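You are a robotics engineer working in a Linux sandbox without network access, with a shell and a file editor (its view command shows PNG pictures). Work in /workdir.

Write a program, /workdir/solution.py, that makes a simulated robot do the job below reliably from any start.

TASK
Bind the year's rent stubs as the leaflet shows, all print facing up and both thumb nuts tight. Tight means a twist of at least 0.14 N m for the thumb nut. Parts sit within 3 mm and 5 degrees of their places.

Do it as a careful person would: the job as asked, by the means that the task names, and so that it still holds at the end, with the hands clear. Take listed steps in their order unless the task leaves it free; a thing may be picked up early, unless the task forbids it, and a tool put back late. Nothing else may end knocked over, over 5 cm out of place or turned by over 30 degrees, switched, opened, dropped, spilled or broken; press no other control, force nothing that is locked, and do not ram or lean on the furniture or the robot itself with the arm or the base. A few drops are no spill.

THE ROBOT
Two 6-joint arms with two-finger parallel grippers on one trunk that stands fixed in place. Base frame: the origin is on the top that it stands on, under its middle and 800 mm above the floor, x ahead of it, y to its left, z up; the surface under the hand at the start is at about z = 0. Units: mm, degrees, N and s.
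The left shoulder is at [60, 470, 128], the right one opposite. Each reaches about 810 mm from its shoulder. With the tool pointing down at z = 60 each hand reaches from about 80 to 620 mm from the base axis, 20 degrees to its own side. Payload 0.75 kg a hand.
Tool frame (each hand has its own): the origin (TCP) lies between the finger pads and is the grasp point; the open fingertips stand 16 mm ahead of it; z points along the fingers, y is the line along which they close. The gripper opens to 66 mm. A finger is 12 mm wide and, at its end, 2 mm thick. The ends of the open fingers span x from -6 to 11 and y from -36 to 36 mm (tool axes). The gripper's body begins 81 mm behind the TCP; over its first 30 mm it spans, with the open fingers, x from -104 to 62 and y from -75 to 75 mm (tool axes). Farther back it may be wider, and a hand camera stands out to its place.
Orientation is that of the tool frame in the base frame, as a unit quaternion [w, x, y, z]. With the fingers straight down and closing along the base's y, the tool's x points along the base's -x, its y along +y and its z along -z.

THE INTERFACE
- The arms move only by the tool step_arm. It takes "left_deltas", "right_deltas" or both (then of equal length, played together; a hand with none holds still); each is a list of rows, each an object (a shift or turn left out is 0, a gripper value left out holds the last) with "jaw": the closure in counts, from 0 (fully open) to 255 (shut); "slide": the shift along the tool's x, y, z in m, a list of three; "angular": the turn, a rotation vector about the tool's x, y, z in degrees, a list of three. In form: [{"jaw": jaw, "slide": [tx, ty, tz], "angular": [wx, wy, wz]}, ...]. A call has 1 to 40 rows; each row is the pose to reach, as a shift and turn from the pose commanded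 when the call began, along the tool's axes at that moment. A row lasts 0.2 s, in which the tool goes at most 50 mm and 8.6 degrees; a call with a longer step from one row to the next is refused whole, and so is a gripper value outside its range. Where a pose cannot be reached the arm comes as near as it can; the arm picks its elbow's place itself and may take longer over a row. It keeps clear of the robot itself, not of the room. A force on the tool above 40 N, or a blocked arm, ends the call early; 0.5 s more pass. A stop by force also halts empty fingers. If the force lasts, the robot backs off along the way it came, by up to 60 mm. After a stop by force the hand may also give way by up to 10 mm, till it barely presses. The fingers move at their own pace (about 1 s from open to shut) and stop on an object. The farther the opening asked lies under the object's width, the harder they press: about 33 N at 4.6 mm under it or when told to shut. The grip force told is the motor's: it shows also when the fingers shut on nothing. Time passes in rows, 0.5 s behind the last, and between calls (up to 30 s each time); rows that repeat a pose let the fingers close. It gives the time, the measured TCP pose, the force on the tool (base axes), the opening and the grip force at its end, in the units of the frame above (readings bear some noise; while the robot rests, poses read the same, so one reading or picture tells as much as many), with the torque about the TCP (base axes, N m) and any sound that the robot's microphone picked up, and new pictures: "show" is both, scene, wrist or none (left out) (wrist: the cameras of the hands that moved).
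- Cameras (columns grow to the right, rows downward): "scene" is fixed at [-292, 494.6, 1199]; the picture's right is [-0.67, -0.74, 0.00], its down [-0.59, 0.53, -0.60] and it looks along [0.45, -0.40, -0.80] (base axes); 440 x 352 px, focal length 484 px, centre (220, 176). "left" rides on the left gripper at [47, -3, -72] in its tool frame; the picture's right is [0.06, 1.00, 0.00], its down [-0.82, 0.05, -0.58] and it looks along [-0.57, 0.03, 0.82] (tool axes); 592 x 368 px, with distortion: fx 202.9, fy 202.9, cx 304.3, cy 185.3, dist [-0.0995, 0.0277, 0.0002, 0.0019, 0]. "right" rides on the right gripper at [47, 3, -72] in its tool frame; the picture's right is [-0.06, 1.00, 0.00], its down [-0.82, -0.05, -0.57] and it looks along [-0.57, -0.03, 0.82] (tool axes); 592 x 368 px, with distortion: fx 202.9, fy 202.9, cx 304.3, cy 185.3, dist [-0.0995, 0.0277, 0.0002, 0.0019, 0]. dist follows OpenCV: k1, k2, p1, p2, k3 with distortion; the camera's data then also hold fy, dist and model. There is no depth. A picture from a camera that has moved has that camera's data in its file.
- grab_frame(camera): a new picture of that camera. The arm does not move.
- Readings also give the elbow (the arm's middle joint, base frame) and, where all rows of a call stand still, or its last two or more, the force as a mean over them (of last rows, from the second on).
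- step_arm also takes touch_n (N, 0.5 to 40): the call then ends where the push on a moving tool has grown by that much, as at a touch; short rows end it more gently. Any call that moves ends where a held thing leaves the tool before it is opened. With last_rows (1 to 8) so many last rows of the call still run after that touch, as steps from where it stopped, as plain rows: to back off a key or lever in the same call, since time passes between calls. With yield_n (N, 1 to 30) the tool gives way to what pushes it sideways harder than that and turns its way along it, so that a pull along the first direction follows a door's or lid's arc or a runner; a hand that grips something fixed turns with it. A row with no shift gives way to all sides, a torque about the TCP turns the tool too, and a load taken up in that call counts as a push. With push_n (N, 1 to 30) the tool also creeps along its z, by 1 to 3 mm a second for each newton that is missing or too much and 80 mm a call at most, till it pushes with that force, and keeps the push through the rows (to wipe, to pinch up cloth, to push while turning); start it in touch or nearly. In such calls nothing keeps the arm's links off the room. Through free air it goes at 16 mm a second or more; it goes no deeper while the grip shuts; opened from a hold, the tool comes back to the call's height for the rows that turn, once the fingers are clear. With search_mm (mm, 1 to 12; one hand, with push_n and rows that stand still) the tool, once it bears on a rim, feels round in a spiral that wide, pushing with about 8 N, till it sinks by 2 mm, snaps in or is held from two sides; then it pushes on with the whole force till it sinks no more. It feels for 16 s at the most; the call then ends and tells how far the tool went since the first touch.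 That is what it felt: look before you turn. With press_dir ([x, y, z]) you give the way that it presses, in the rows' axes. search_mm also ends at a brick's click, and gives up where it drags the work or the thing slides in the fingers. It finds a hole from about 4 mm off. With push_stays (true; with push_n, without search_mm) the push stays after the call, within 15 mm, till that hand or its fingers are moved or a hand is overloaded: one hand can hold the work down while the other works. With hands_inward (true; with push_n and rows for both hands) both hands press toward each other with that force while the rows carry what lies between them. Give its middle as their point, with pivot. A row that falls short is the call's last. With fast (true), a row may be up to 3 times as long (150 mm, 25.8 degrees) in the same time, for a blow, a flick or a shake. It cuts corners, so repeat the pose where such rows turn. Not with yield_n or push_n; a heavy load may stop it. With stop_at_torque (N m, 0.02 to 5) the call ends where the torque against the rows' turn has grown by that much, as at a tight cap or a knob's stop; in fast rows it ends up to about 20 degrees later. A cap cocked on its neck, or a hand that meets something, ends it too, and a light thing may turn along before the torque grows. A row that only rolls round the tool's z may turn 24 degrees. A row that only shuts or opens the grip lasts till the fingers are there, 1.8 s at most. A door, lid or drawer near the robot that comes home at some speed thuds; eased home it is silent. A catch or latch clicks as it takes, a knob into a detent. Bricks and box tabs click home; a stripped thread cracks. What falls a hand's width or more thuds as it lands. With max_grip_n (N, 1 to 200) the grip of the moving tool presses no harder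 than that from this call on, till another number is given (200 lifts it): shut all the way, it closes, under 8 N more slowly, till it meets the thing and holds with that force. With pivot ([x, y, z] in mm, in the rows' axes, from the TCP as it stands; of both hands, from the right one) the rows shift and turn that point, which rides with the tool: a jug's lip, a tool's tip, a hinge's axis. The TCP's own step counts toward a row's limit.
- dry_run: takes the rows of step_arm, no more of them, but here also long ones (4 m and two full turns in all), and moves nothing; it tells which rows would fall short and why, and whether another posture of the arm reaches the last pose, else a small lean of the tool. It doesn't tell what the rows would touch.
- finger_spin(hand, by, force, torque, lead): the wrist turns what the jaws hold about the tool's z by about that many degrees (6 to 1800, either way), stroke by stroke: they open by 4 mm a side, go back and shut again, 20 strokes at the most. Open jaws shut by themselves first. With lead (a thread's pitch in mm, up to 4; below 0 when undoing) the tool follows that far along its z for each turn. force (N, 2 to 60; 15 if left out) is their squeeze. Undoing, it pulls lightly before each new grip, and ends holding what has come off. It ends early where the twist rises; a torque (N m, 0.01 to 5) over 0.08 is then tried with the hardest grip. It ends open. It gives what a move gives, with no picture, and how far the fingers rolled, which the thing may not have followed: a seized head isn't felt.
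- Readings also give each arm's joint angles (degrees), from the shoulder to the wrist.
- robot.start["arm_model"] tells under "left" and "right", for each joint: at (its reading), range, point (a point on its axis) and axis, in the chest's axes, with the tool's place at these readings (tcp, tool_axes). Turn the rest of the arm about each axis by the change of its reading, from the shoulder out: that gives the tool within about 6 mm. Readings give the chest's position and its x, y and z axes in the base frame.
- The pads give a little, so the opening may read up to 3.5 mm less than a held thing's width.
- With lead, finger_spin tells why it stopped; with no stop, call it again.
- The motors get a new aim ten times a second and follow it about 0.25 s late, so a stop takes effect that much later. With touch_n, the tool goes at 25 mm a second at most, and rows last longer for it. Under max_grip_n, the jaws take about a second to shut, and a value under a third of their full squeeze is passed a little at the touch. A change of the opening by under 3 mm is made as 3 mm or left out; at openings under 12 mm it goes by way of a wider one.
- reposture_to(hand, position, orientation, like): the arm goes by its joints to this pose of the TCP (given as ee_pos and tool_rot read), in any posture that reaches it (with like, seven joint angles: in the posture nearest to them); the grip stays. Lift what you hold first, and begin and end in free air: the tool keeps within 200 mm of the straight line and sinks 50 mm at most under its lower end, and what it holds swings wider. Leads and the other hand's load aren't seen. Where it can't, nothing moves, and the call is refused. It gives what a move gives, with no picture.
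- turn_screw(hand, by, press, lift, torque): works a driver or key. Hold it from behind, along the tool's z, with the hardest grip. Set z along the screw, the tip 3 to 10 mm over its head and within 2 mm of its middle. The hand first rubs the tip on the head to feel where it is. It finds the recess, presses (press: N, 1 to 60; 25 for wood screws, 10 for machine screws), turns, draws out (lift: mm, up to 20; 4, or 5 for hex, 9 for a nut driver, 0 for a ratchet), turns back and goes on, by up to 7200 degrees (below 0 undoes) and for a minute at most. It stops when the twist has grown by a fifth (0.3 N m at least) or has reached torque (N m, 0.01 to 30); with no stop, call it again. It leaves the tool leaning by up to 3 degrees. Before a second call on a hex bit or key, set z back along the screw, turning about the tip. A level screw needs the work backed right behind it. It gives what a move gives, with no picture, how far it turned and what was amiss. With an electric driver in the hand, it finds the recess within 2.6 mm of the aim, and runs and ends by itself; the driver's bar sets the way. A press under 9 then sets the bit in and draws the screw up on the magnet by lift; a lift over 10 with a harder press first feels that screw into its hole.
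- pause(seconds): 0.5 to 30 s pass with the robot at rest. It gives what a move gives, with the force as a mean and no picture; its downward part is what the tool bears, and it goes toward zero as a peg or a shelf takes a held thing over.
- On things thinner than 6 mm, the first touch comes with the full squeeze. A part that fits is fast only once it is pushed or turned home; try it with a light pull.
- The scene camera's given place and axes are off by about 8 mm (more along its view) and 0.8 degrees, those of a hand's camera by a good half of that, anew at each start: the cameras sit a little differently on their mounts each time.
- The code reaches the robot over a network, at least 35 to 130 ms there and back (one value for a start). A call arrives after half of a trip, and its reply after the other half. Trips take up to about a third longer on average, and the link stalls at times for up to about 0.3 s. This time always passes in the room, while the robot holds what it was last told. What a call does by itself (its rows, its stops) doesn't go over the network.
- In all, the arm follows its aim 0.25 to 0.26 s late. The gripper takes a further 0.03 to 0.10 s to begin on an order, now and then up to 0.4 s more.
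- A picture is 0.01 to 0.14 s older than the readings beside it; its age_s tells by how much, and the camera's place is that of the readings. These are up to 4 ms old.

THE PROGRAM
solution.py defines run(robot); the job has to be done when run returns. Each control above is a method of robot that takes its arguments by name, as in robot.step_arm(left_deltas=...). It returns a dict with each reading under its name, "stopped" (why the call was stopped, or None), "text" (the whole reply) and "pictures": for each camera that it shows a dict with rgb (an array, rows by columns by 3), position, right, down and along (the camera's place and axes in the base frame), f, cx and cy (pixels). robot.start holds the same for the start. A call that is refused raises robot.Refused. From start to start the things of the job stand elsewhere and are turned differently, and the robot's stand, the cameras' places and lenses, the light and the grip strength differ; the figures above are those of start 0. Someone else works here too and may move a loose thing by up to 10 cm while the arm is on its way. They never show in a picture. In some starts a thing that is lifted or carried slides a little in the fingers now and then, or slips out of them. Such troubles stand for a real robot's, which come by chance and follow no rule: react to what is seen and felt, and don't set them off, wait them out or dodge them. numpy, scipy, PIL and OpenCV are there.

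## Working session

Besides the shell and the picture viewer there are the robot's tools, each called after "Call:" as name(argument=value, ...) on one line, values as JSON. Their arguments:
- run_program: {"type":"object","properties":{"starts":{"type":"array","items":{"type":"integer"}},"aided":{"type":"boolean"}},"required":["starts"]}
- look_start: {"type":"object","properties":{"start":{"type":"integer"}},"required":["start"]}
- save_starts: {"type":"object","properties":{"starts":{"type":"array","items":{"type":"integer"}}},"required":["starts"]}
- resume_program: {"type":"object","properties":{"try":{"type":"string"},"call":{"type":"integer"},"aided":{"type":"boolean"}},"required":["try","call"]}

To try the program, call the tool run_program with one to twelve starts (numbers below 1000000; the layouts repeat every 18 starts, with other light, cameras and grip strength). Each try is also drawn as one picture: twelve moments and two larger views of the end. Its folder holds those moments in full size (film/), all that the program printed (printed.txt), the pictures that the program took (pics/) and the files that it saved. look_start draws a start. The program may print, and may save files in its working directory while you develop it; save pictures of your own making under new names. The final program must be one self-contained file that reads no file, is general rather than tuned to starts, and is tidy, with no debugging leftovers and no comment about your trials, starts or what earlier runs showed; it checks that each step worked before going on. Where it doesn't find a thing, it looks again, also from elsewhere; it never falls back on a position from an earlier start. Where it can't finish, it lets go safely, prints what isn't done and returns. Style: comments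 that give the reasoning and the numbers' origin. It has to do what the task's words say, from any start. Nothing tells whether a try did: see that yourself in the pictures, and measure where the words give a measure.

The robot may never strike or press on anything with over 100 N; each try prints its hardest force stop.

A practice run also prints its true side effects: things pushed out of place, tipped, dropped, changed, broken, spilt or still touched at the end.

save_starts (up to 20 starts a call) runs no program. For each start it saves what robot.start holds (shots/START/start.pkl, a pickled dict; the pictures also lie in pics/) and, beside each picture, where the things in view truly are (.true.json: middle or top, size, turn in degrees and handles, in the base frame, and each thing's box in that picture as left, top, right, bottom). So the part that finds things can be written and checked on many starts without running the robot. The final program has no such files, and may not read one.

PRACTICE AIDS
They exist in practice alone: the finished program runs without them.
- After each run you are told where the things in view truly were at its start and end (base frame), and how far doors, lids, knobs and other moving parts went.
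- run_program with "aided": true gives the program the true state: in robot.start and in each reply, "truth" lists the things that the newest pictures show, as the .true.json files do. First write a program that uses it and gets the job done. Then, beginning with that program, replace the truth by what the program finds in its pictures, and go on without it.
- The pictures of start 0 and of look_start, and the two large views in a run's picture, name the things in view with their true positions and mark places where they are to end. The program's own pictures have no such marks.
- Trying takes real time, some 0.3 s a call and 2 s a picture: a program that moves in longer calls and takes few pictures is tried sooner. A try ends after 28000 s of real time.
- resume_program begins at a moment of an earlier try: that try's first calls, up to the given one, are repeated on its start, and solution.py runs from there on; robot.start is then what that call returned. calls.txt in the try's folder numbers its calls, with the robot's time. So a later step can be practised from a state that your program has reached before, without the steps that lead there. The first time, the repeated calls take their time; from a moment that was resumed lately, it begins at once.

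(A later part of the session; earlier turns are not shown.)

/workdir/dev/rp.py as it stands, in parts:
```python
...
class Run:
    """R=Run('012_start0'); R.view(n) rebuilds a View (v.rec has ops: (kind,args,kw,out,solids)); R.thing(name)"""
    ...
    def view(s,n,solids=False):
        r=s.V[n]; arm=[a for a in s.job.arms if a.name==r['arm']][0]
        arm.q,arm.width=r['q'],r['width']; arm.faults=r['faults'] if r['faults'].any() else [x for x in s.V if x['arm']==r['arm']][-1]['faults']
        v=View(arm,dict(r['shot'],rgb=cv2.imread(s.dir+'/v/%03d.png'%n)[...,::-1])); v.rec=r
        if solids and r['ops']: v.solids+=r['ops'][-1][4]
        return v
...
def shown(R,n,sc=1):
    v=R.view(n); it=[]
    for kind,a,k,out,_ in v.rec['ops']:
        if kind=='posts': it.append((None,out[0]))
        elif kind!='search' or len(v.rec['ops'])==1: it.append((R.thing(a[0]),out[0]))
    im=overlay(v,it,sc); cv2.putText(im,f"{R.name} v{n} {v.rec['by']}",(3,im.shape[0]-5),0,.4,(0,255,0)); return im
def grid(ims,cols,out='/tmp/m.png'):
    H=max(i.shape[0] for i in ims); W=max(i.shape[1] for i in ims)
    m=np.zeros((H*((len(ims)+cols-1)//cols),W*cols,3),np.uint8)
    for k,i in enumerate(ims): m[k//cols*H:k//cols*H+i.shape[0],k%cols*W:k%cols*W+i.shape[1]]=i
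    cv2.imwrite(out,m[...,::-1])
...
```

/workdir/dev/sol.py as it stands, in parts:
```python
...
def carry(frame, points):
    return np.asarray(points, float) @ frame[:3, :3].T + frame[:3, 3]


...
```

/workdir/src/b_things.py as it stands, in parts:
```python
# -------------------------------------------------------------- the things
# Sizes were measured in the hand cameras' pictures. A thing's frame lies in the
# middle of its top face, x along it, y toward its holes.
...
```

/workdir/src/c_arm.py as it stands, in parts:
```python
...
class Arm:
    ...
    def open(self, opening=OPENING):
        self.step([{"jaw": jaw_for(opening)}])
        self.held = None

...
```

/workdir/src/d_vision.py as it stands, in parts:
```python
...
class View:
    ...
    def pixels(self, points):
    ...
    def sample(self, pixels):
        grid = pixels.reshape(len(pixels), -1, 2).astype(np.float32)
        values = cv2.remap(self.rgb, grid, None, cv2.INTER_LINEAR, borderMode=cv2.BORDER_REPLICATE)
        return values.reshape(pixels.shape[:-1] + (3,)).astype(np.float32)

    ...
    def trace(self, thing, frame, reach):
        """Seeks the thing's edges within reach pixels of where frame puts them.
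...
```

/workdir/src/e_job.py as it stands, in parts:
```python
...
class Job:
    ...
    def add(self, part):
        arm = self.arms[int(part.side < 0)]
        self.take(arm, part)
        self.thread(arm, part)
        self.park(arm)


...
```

```bash
cd /workdir && grep leaflet runs/012_start*/trace.txt; grep -E "move|stopped" runs/012_start14/trace.txt | cut -c1-150 | tail -26; cd dev; python - <<'EOF'
from rp import *
A=Run('012_start0');B=Run('012_start14')
grid([shown(A,2),shown(A,24),shown(A,25),shown(A,28),shown(B,24),shown(B,32),shown(B,33),shown(B,34),shown(B,35)],3)
for R in (A,B):
    seen=set()
    for n,k,r in R.L:
        for t in r.get('truth',[]):
            if t['name'] not in seen and not any(w in t['name'] for w in('binder','stub','div','nut','bar')): seen.add(t['name']); print({k:v for k,v in t.items() if k!='box'})
EOF
```

```text
runs/012_start0/trace.txt:  44   73.3 v2 search leaflet [546.   -2.  -89.5] match 0.92
runs/012_start0/trace.txt:  44   73.3 v12 search leaflet [542.    2.  -89.5] match 0.95
runs/012_start14/trace.txt:  44   72.3 v2 search leaflet [494.   36.  -80.5] match 0.93
runs/012_start14/trace.txt:  44   72.3 v12 search leaflet [496.  28. -79.] match 0.90
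  73  141.8    move l [356. 331.  28.] err [ 6.58 -0.75 20.43 -0.84 -2.14  1.18] F [-2.7, -0.5, 2.7] w 65.5 STOPPED
  74  142.6    move l [356. 331.  28.] err [ 7.07 -0.36 20.34 -0.7  -2.29  0.71] F [-11.1, 5.3, 36.3] w 64.2 
  75  143.9    move l [356. 331.  28.] err [ 7.86 -1.06 20.46 -0.87 -2.48  0.68] F [2.3, -0.6, 1.5] w 65.6 
  78  151.0    move l [355. 339.  73.] err [ 6.69 -0.96 20.12 -1.1  -2.56  0.68] F [1.3, -1.8, 3.1] w 65.5 
  80  152.9    move l [356. 331.  28.] err [ 6.56 -2.06 20.2  -0.87 -2.36  1.16] F [0.6, -0.6, 9.0] w 65.2 
  81  153.7    move l [356. 331.  28.] err [ 6.97 -2.16 20.22 -0.93 -2.49  1.03] F [-2.1, -0.4, 12.3] w 65.0 
  82  154.5    move l [356. 331.  28.] err [ 6.98 -1.72 20.05 -1.21 -2.63  0.12] F [-3.5, -0.5, 16.5] w 64.8 
  85  161.8    move l [355. 339.  73.] err [ 3.23  0.21 11.48 -0.54 -1.95 -0.09] F [1.3, -0.4, 2.9] w 66.0 
  87  163.4    move l [356. 331.  28.] err [ 6.02 -0.4  20.28 -1.12 -2.43  1.04] F [-4.6, 1.7, 20.6] w 65.1 
  88  164.2    move l [356. 331.  28.] err [ 6.31 -0.39 20.07 -1.11 -2.56  0.74] F [-5.8, 3.9, 25.3] w 65.1 
  89  165.0    move l [356. 331.  28.] err [ 6.4  -0.2  19.9  -1.17 -2.71  0.63] F [-5.0, 2.9, 31.1] w 64.8 
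  92  172.5    move l [355. 339.  73.] err [ 1.91  0.17  3.3  -0.27 -1.11 -0.38] F [0.4, -1.1, 3.3] w 65.6 
  94  174.9    move l [340. 335.  73.] err [-1.18 -0.99  2.49 -0.57 -0.62 -0.06] F [1.3, -0.7, 3.4] w 65.6 
  96  176.5    move l [341. 328.  28.] err [-0.32  0.8   2.92 -0.13 -0.75  0.11] F [1.5, 0.2, 2.8] w 65.6 
  97  177.3    move l [341. 328.  28.] err [ 2.39 -0.71  5.03  0.08 -0.2  -0.04] F [-5.8, 1.9, 0.1] w 65.6 
  98  178.2    move l [341. 328.  28.] err [-0.83  0.92  0.46 -0.04 -0.22 -0.07] F [3.1, -0.7, 2.1] w 65.6 
 100  181.6    move l [341. 328.  58.] err [ 3.45 -3.14 13.42 -0.99 -1.79  0.09] F [0.2, 1.4, -5.2] w 51.1 
 102  185.3    move l [306.  -0. 130.] err [  4.23  -1.88 -11.69   2.07  -0.52  -0.17] F [-6.4, 12.7, -3.0] w 51.1 
 104  187.3    move l [180.   1. 109.] err [  3.69   0.5  -15.72   2.01  -1.24  -0.41] F [0.2, -1.9, 2.0] w 51.1 
 106  188.3    move l [202.   5. 105.] err [ 6.66 -1.06 -2.7   0.58 -1.51 -0.11] F [0.3, 0.3, -4.3] w 51.1 
 107  189.1    move l [202.   5.  98.] err [ 4.74 -0.75  0.02  0.29 -1.27 -0.26] F [2.7, -8.7, 1.2] w 51.1 
 108  190.0    move l [202.   5.  98.] err [ 4.24 -0.06 -1.39  0.46 -1.22 -0.28] F [2.3, -10.0, 0.2] w 51.1 
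 109  190.8    move l [202.   5.  98.] err [ 3.25  0.73 -3.29  0.49 -1.02 -0.27] F [2.6, -12.2, -0.2] w 51.1 
 110  191.6    move l [202.   5.  98.] err [ 2.05 -0.37  0.91  0.44 -0.6  -0.26] F [-0.9, 0.5, -4.5] w 51.1 
 112  193.7    move l [202.   5.  90.] err [ 2.85 -0.42 -5.13  0.5  -0.5   0.59] F [-0.5, -0.7, 9.6] w 51.3 
 114  196.5    move l [300.  27. 126.] err [ 2.42  3.63  5.98 -0.12 -0.94  1.11] F [4.1, -6.9, 0.2] w 51.1 
{'name': 'receipt pad', 'centre': [265.0, -571.0, 3.0], 'size': [150.0, 100.0, 5.0], 'yaw': -86.0, 'tilt': 0, 'foot_top_z': [0.0, 5.0]}
{'name': 'punch waste drawer', 'centre': [542.0, 467.0, 12.0], 'handles': [[406.0, 465.0, 23.0]], 'moves': 'slides', 'axis': [-1.0, -0.01, 0.0], 'now': 0.0, 'shut_open': [0.0, 120.0]}
{'name': 'leaflet riser', 'centre': [612.0, -6.0, 68.0], 'size': [500.0, 220.0, 135.0], 'yaw': -89.0, 'tilt': 0, 'foot_top_z': [0.0, 135.0]}
{'name': 'postage label printer print button', 'centre': [581.0, -366.0, 97.0], 'handles': [[581.0, -366.0, 99.0]], 'moves': 'slides', 'axis': [0.0, 0.0, -1.0], 'now': -0.0, 'shut_open': [0.0, 2.0]}
{'name': 'leaflet riser', 'centre': [561.0, 43.0, 68.0], 'size': [500.0, 220.0, 135.0], 'yaw': -80.0, 'tilt': 0, 'foot_top_z': [0.0, 135.0]}
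{'name': 'punch waste drawer', 'centre': [478.0, 503.0, 12.0], 'handles': [[344.0, 482.0, 23.0]], 'moves': 'slides', 'axis': [-0.99, -0.16, 0.0], 'now': 0.0, 'shut_open': [0.0, 120.0]}
{'name': 'top left bench drawer', 'centre': [177.0, 339.0, -148.0], 'handles': [[-96.0, 295.0, -90.0]], 'moves': 'slides', 'axis': [-0.99, -0.16, 0.0], 'now': 0.0, 'shut_open': [0.0, 450.0]}
{'name': 'postage label printer print button', 'centre': [639.0, -314.0, 97.0], 'handles': [[639.0, -314.0, 99.0]], 'moves': 'slides', 'axis': [0.0, 0.0, -1.0], 'now': -0.0, 'shut_open': [0.0, 2.0]}
{'name': 'receipt pad', 'centre': [357.0, -564.0, 3.0], 'size': [150.0, 100.0, 5.0], 'yaw': -78.0, 'tilt': 0, 'foot_top_z': [0.0, 5.0]}
```

View /tmp/m.png

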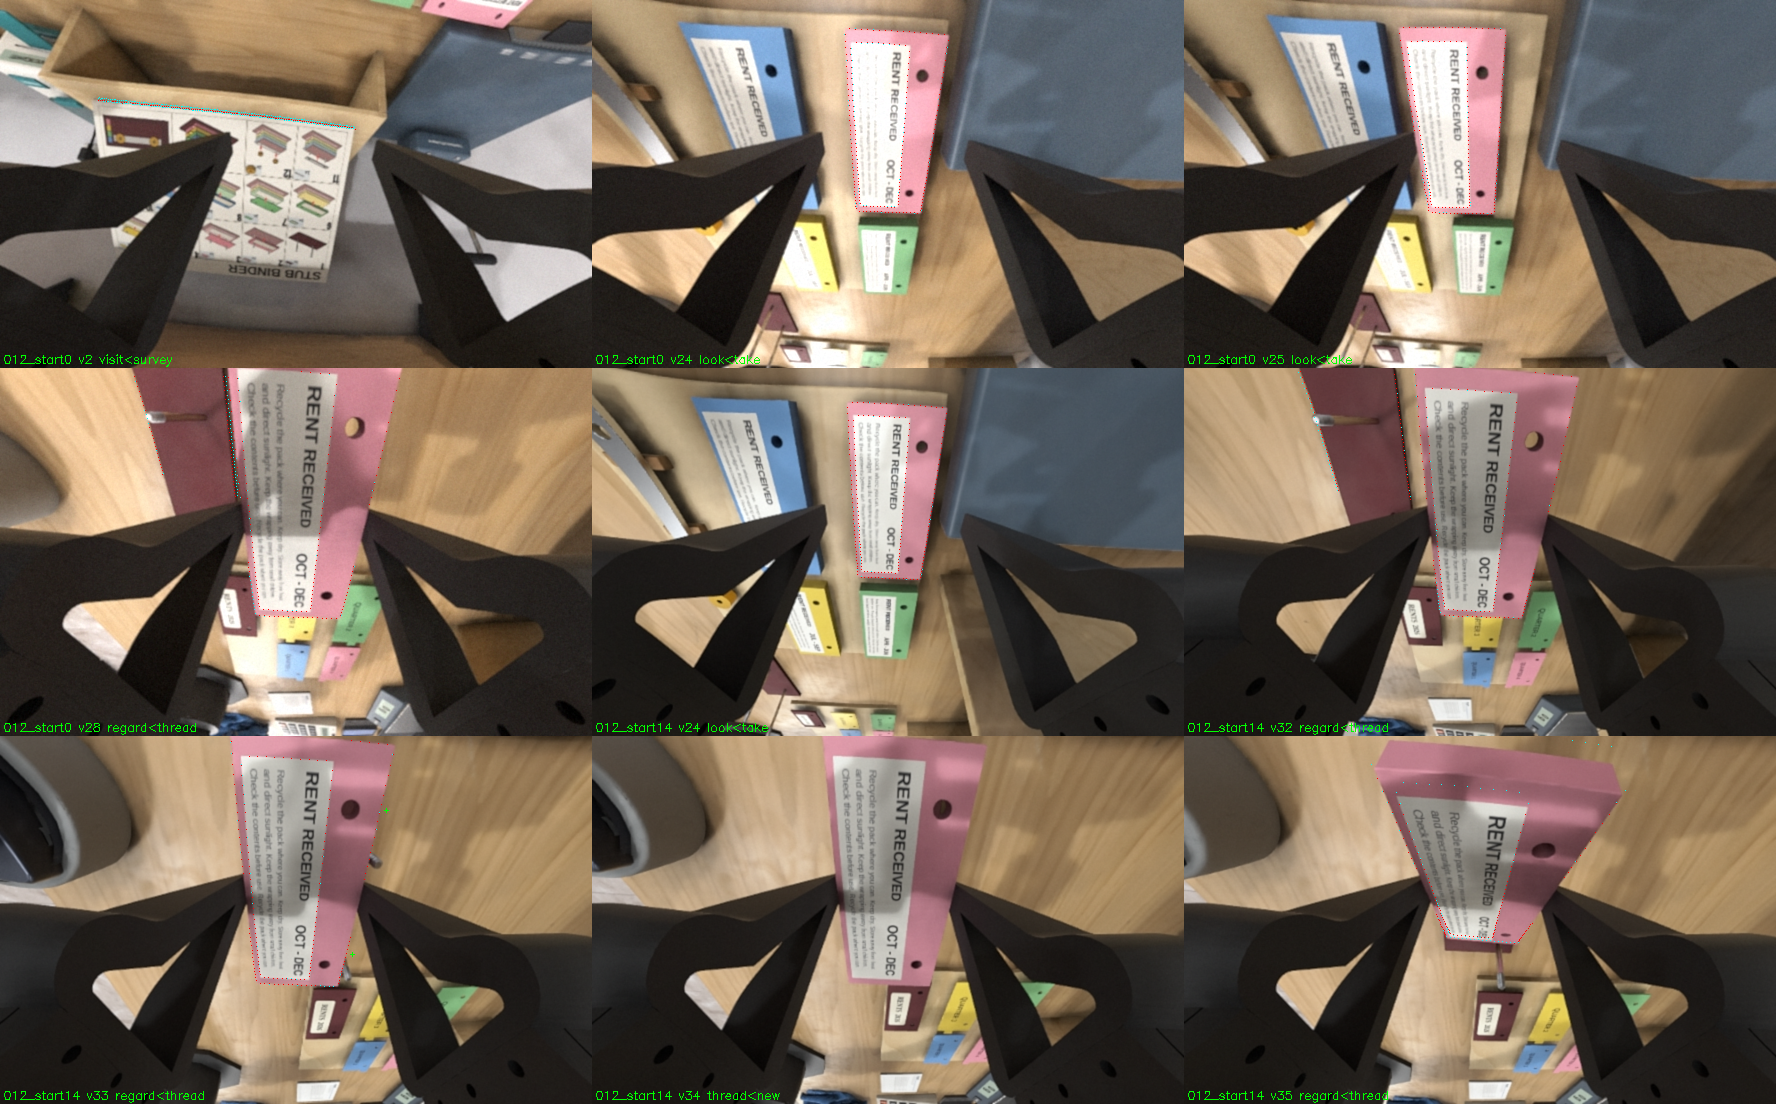

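View /workdir/runs/012_start0/film.png

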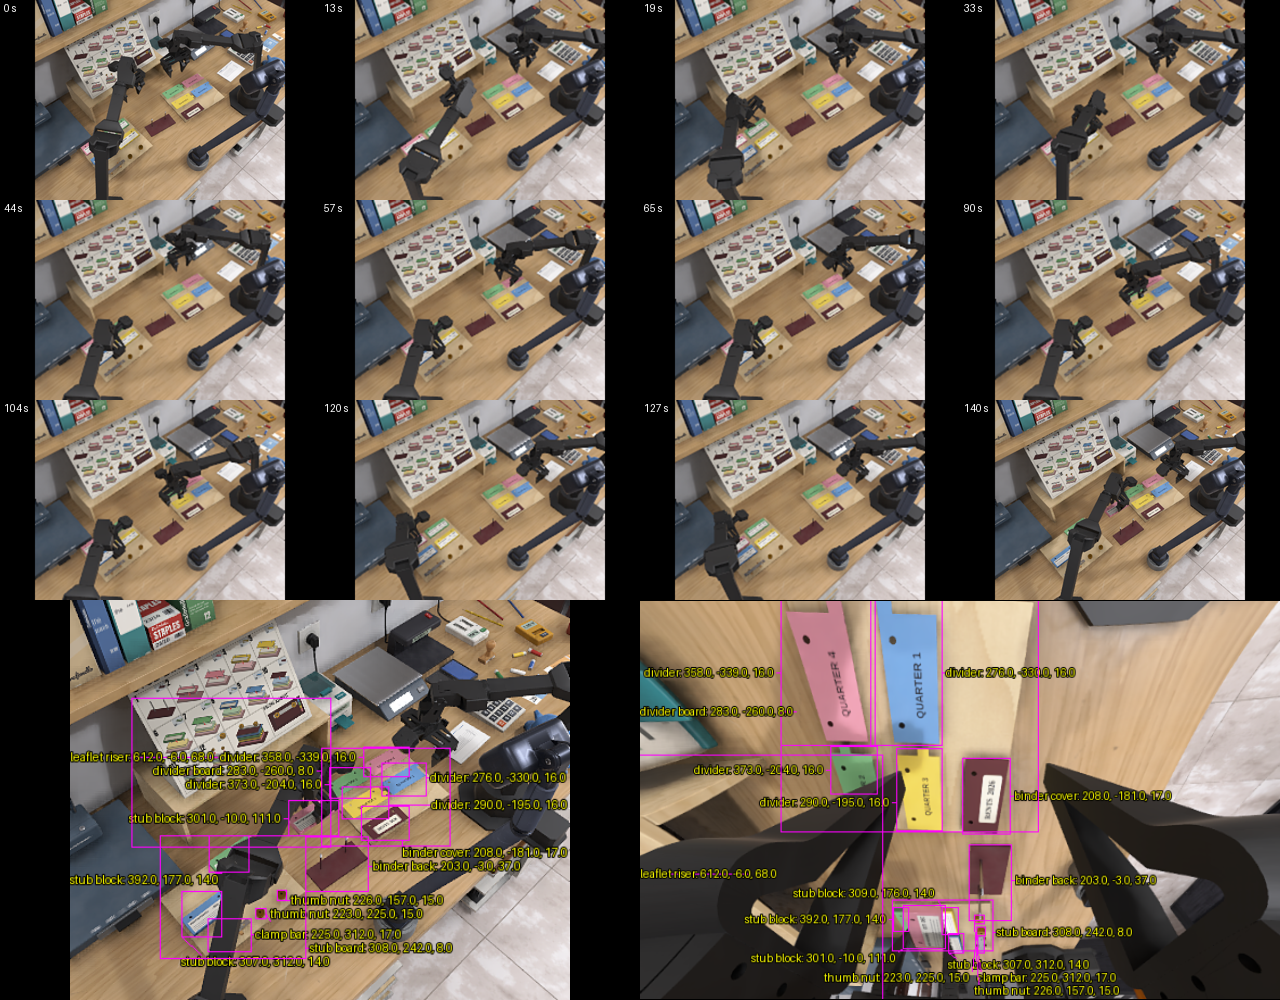

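```bash
cd /workdir/dev
python - <<'EOF'
from rp import *
import json,glob
ims=[]
for s in range(18):
    st=pickle.load(open(f'../shots/{s}/start.pkl','rb'))
    a=st['pictures']['left']['rgb'][::-1,::-1][130:368,40:380]; b=st['pictures']['right']['rgb'][::-1,::-1][130:368,230:560]
    im=np.hstack([a,b]).copy(); cv2.putText(im,str(s),(3,15),0,.6,(0,255,0),2); ims.append(im)
grid(ims,3)
ims=[]
for run in ('012_start0','012_start14'):
    R=Run(run); v=R.view(24); T=v.rec['ops'][-1][3][0]
    x,y=np.meshgrid(np.arange(-70,70,.2),np.arange(55,15,-.2))
    for z in (0,13):
        im=v.sample(v.pixels(carry(T,np.stack([x,y,0*x+z],-1)))).astype(np.uint8); im[::25,::5]=(0,255,0); ims.append(im)
grid(ims,2,'/tmp/m2.png')
EOF
```

```text
(no output)
```

View /tmp/m.png

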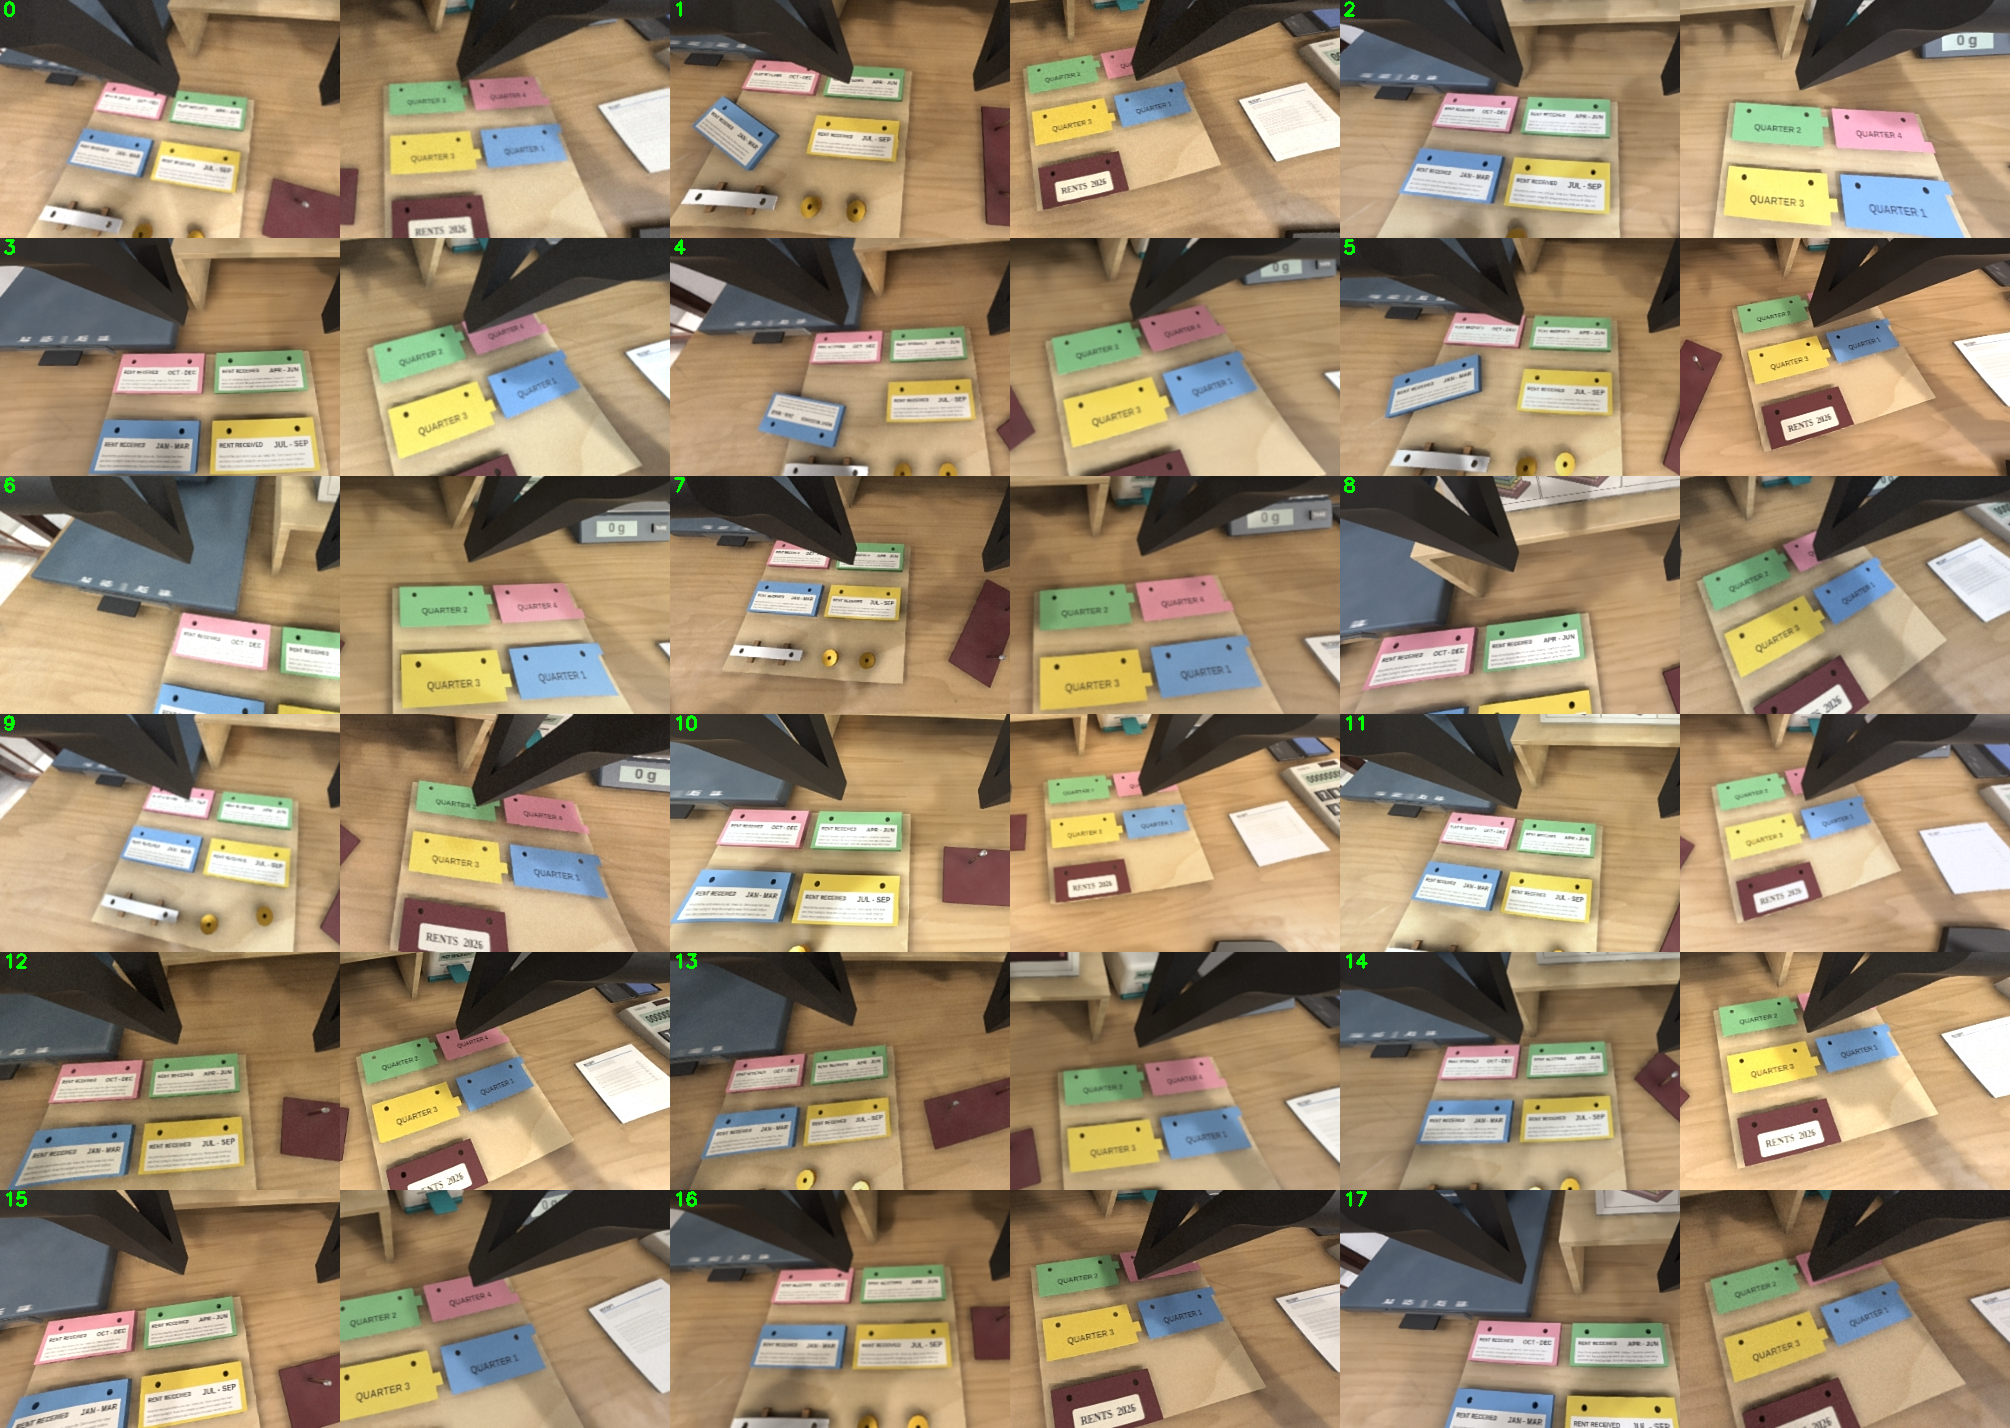

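View /tmp/m2.png

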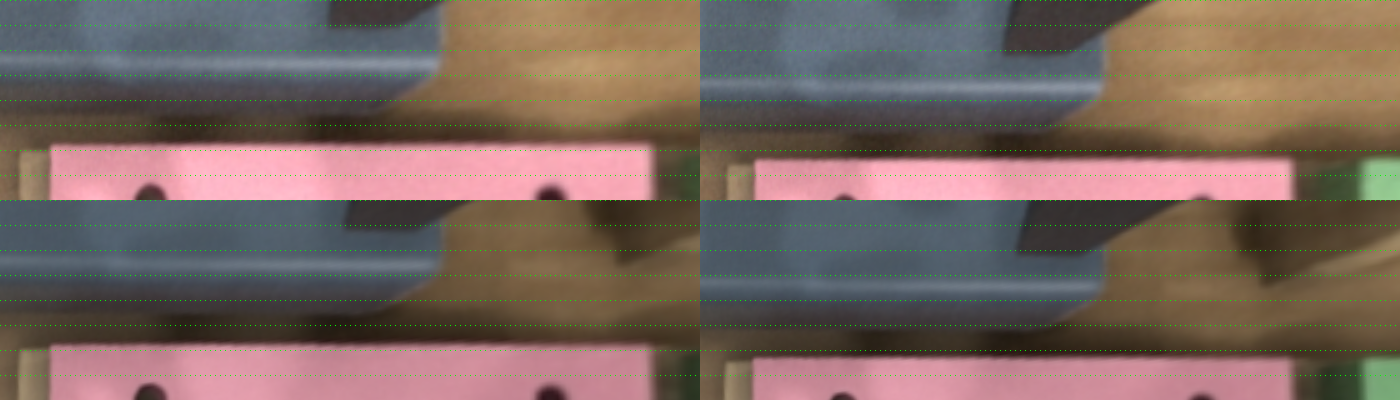

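```bash
cd /workdir && ls -la . src dev && cat mk.sh && cat src/a_head.py src/b_things.py
```

```text
.:
total 92
drwxr-xr-x  9 agent agent  4096 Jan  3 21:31 .
drwxr-xr-x 22 root  root   4096 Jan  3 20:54 ..
drwxr-xr-x  2 agent agent  4096 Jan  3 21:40 __pycache__
drwxr-xr-x  2 agent agent  4096 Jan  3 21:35 dev
-rwxr-xr-x  1 agent agent   272 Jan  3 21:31 mk.sh
drwxr-xr-x  2 agent agent  4096 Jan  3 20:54 pics
drwxr-xr-x 18 agent agent  4096 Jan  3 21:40 runs
drwxr-xr-x 20 agent agent  4096 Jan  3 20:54 shots
-rw-r--r--  1 agent agent 47682 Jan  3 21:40 solution.py
drwxr-xr-x  2 agent agent  4096 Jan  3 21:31 src
drwxr-xr-x  3 agent agent  4096 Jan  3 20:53 start0

dev:
total 76136
drwxr-xr-x 2 agent agent     4096 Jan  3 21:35 .
drwxr-xr-x 9 agent agent     4096 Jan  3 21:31 ..
-rw-r--r-- 1 agent agent     2589 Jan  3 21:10 ba.py
-rw-r--r-- 1 agent agent 20237143 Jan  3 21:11 ba_006_start0.pkl
-rw-r--r-- 1 agent agent 18333605 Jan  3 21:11 ba_006_start16.pkl
-rw-r--r-- 1 agent agent      487 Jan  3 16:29 crop.py
-rw-r--r-- 1 agent agent     4163 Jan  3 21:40 dbg.py
-rw-r--r-- 1 agent agent      855 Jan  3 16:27 e1.py
-rw-r--r-- 1 agent agent      665 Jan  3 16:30 e2.py
-rw-r--r-- 1 agent agent     1165 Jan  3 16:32 e3.py
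-rw-r--r-- 1 agent agent     1456 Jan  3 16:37 e4.py
-rw-r--r-- 1 agent agent     1670 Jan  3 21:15 e5.py
-rw-r--r-- 1 agent agent     1466 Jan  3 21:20 e6.py
-rw-r--r-- 1 agent agent      663 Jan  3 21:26 e7.py
-rw-r--r-- 1 agent agent 20574401 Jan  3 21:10 fit_006_start0.pkl
-rw-r--r-- 1 agent agent 18672310 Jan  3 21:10 fit_006_start16.pkl
-rw-r--r-- 1 agent agent      763 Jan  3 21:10 fitall.py
-rw-r--r-- 1 agent agent     1869 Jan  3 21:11 kinfit.py
-rw-r--r-- 1 agent agent     2160 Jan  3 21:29 lag.py
-rw-r--r-- 1 agent agent     3214 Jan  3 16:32 lib0.py
-rw-r--r-- 1 agent agent      651 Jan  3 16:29 mont.py
-rw-r--r-- 1 agent agent     1216 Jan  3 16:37 plot.py
-rw-r--r-- 1 agent agent     2853 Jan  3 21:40 rp.py
-rw-r--r-- 1 agent agent    43519 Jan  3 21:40 sol.py
-rw-r--r-- 1 agent agent     1373 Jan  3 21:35 t.py
-rw-r--r-- 1 agent agent     6919 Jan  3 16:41 vis0.py

src:
total 64
drwxr-xr-x 2 agent agent  4096 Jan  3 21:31 .
drwxr-xr-x 9 agent agent  4096 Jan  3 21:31 ..
-rw-r--r-- 1 agent agent  1894 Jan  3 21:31 a_head.py
-rw-r--r-- 1 agent agent  4875 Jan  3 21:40 b_things.py
-rw-r--r-- 1 agent agent  9181 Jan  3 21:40 c_arm.py
-rw-r--r-- 1 agent agent 10177 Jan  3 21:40 d_vision.py
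-rw-r--r-- 1 agent agent 17392 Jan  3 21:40 e_job.py
#!/bin/bash
# builds dev/sol.py (clean) and solution.py (with dev/dbg.py unless "final")
cd /workdir; cat src/[a-z]_*.py > dev/sol.py
if [ "$1" = final ]; then cp dev/sol.py solution.py; else cat dev/sol.py dev/dbg.py $1 > solution.py; fi
python -m py_compile solution.py
"""Binds the year's rent stubs."""

from dataclasses import dataclass

import cv2
import numpy as np
from numpy.linalg import inv, norm
from scipy.optimize import least_squares
from scipy.spatial.transform import Rotation


class Stuck(Exception):
    """A step has failed for good; the message says which."""


# ---------------------------------------------------------------- geometry
# Poses are 4 x 4 matrices. Lengths are in mm and angles in degrees.

def pose(shift=(0, 0, 0), turn=(0, 0, 0)):
    result = np.eye(4)
    result[:3, :3] = cv2.Rodrigues(np.radians(np.array(turn, float)))[0]
    result[:3, 3] = shift
    return result


def turn_of(frame):
    """The rotation vector of a pose."""
    return Rotation.from_matrix(frame[:3, :3]).as_rotvec(degrees=True)


def gap(start, end):
    """Shift and turn from one pose to another, in the base's axes."""
    return np.r_[end[:3, 3] - start[:3, 3], turn_of(end[:3, :3] @ start[:3, :3].T)]


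def nudged(frame, shift=(0, 0, 0), turn=(0, 0, 0)):
    """A pose shifted, and turned about its own origin, in the base's axes."""
    result = pose(turn=turn) @ frame
    result[:3, 3] = frame[:3, 3] + shift
    return result


def level(x, y, z, yaw):
    return pose((x, y, z), (0, 0, yaw))


def yaw_of(frame):
    return np.degrees(np.arctan2(frame[1, 0], frame[0, 0]))


def wrapped(angle):
    return (angle + 180) % 360 - 180


def carry(frame, points):
    return np.asarray(points, float) @ frame[:3, :3].T + frame[:3, 3]


def unit(vectors):
    return vectors / (norm(vectors, axis=-1, keepdims=True) + 1e-12)


def box(frame, low, high):
    """A box as a solid: rows [n, d] such that n.p + d <= 0 holds inside."""
    return np.c_[np.r_[np.eye(3), -np.eye(3)], np.r_[np.negative(high), low]] @ inv(frame)


DOWN = pose(turn=(0, 180, 0))   # the tool pointing down, seen from a level frame
HALF_TURN = pose(turn=(0, 0, 180))


# -------------------------------------------------------------- the things
# Sizes were measured in the hand cameras' pictures. A thing's frame lies in the
# middle of its top face, x along it, y toward its holes.

WOOD, GREY, PINK, MAROON, YELLOW, BRASS, GREEN, BLUE = range(8)

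BOARD_TOP = 8.0
POST_TOP = 75.0
POST_X, POST_Y = 40.0, 15.0     # posts and holes lie at (+-POST_X, POST_Y)


@dataclass(eq=False)
class Thing:
    name: str
    colour: int
    size: tuple                 # length, width, thickness
    top: float                  # height of its top face where it is laid out
    side: int                   # laid out left (1) or right (-1) of the binder
    label: tuple = None         # white label: x from, x to, y from, y to
    tab: tuple = None           # index tab, likewise
    pose: np.ndarray = None     # where it was last seen

    @property
    def outline(self):
        length, width, _ = self.size
        return -length / 2, length / 2, -width / 2, width / 2

    @property
    def round(self):
        return self.size[0] == self.size[1]

    @property
    def yaws(self):
        """The turns worth telling apart in a first search."""
        return np.arange(0, 1 if self.round else 360 if self.label or self.tab else 180, 6)

    def corners(self):
        x0, x1, y0, y1 = self.outline
        return np.array([(x, y, 0) for x in (x0, x1) for y in (y0, y1)])

    def solid(self, frame, margin):
        length, width, thickness = self.size
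        return box(frame, np.array([-length / 2, -width / 2, -thickness]) - margin,
                   np.array([length / 2, width / 2, 0]) + margin)

    def colours_at(self, x, y):
        """Its look from above, with a rim of wood; -1 where anything may show."""
        def outside(rect):
            return np.max([rect[0] - x, x - rect[1], rect[2] - y, y - rect[3]], axis=0)
        away = np.hypot(x, y) - self.size[0] / 2 if self.round else outside(self.outline)
        if self.tab:
            away = np.minimum(away, outside(self.tab))
        # Seen at a slant, the side faces cover the ground next to the outline.
        skirt = self.size[2] / 2
        colours = np.where((away > skirt) & (away < skirt + 8), WOOD, -1)
        colours[away <= 0] = self.colour
        if self.label:
            colours[outside(self.label) <= 0] = GREY
        return colours

    def edges(self, eye):
        """Points where its colour ends as seen from eye, and the outward normals."""
        if self.round:
            angles = np.radians(np.arange(0, 360, 10))
            normals = np.c_[np.cos(angles), np.sin(angles), 0 * angles]
            points = normals * self.size[0] / 2
        else:
            points, normals = border(self.outline)
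        if self.tab:
            clear = (normals[:, 0] < 1) | (points[:, 1] < self.tab[2] - 2) | (points[:, 1] > self.tab[3] + 2)
            tab_points, tab_normals = border(self.tab)
            free = tab_normals[:, 0] > -1
            points, normals = np.r_[points[clear], tab_points[free]], np.r_[normals[clear], tab_normals[free]]
        # A side that faces the eye has the same colour and ends at its lower edge.
        points[((eye - points) * normals).sum(1) > 0, 2] = -self.size[2]
        if self.label:
            label_points, label_normals = border(self.label)
            points, normals = np.r_[points, label_points], np.r_[normals, -label_normals]
        return points, normals


class LeafletFoot(Thing):
    """The leaflet's white lower margin, with the riser's wood before it and beside it."""

    def colours_at(self, x, y):
        colours = np.where((y > -20) & (y < 8) & (abs(x) < self.size[0] / 2 + 16), WOOD, -1)
        colours[(y >= 0) & (y < 8) & (abs(x) < self.size[0] / 2)] = GREY
        return colours


def border(rect):
    """Points round a rectangle, clear of its blurred corners, and their outward normals."""
    x0, x1, y0, y1 = rect
    xs, ys = (np.linspace(a + 2.5, b - 2.5, int((b - a) / 3)) for a, b in ((x0, x1), (y0, y1)))
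    rows = [(x, y, 0, 0, n, 0) for y, n in ((y0, -1), (y1, 1)) for x in xs]
    rows += [(x, y, 0, n, 0, 0) for x, n in ((x0, -1), (x1, 1)) for y in ys]
    return np.hsplit(np.array(rows, float), 2)


def leaflet_order():
    """What goes over the posts, from the bottom up, as the leaflet shows it."""
    parts = []
    for i, (name, colour) in enumerate((("pink", PINK), ("yellow", YELLOW), ("green", GREEN), ("blue", BLUE))):
        parts.append(Thing(name + " stub block", colour, (120, 52, 10.7), 18.7, 1, label=(-54, 54, -23, 7)))
        parts.append(Thing(name + " divider", colour, (120, 52, 1.4), 16.3, -1,
                           tab=(60, 69, 13 * i - 26, 13 * i - 13)))
    parts.append(Thing("cover", MAROON, (120, 52, 2.8), 17.7, -1, label=(-39, 39, -21.5, 3)))
    parts.append(Thing("clamp bar", GREY, (112, 14, 4), 19.0, 1))
    return parts
```

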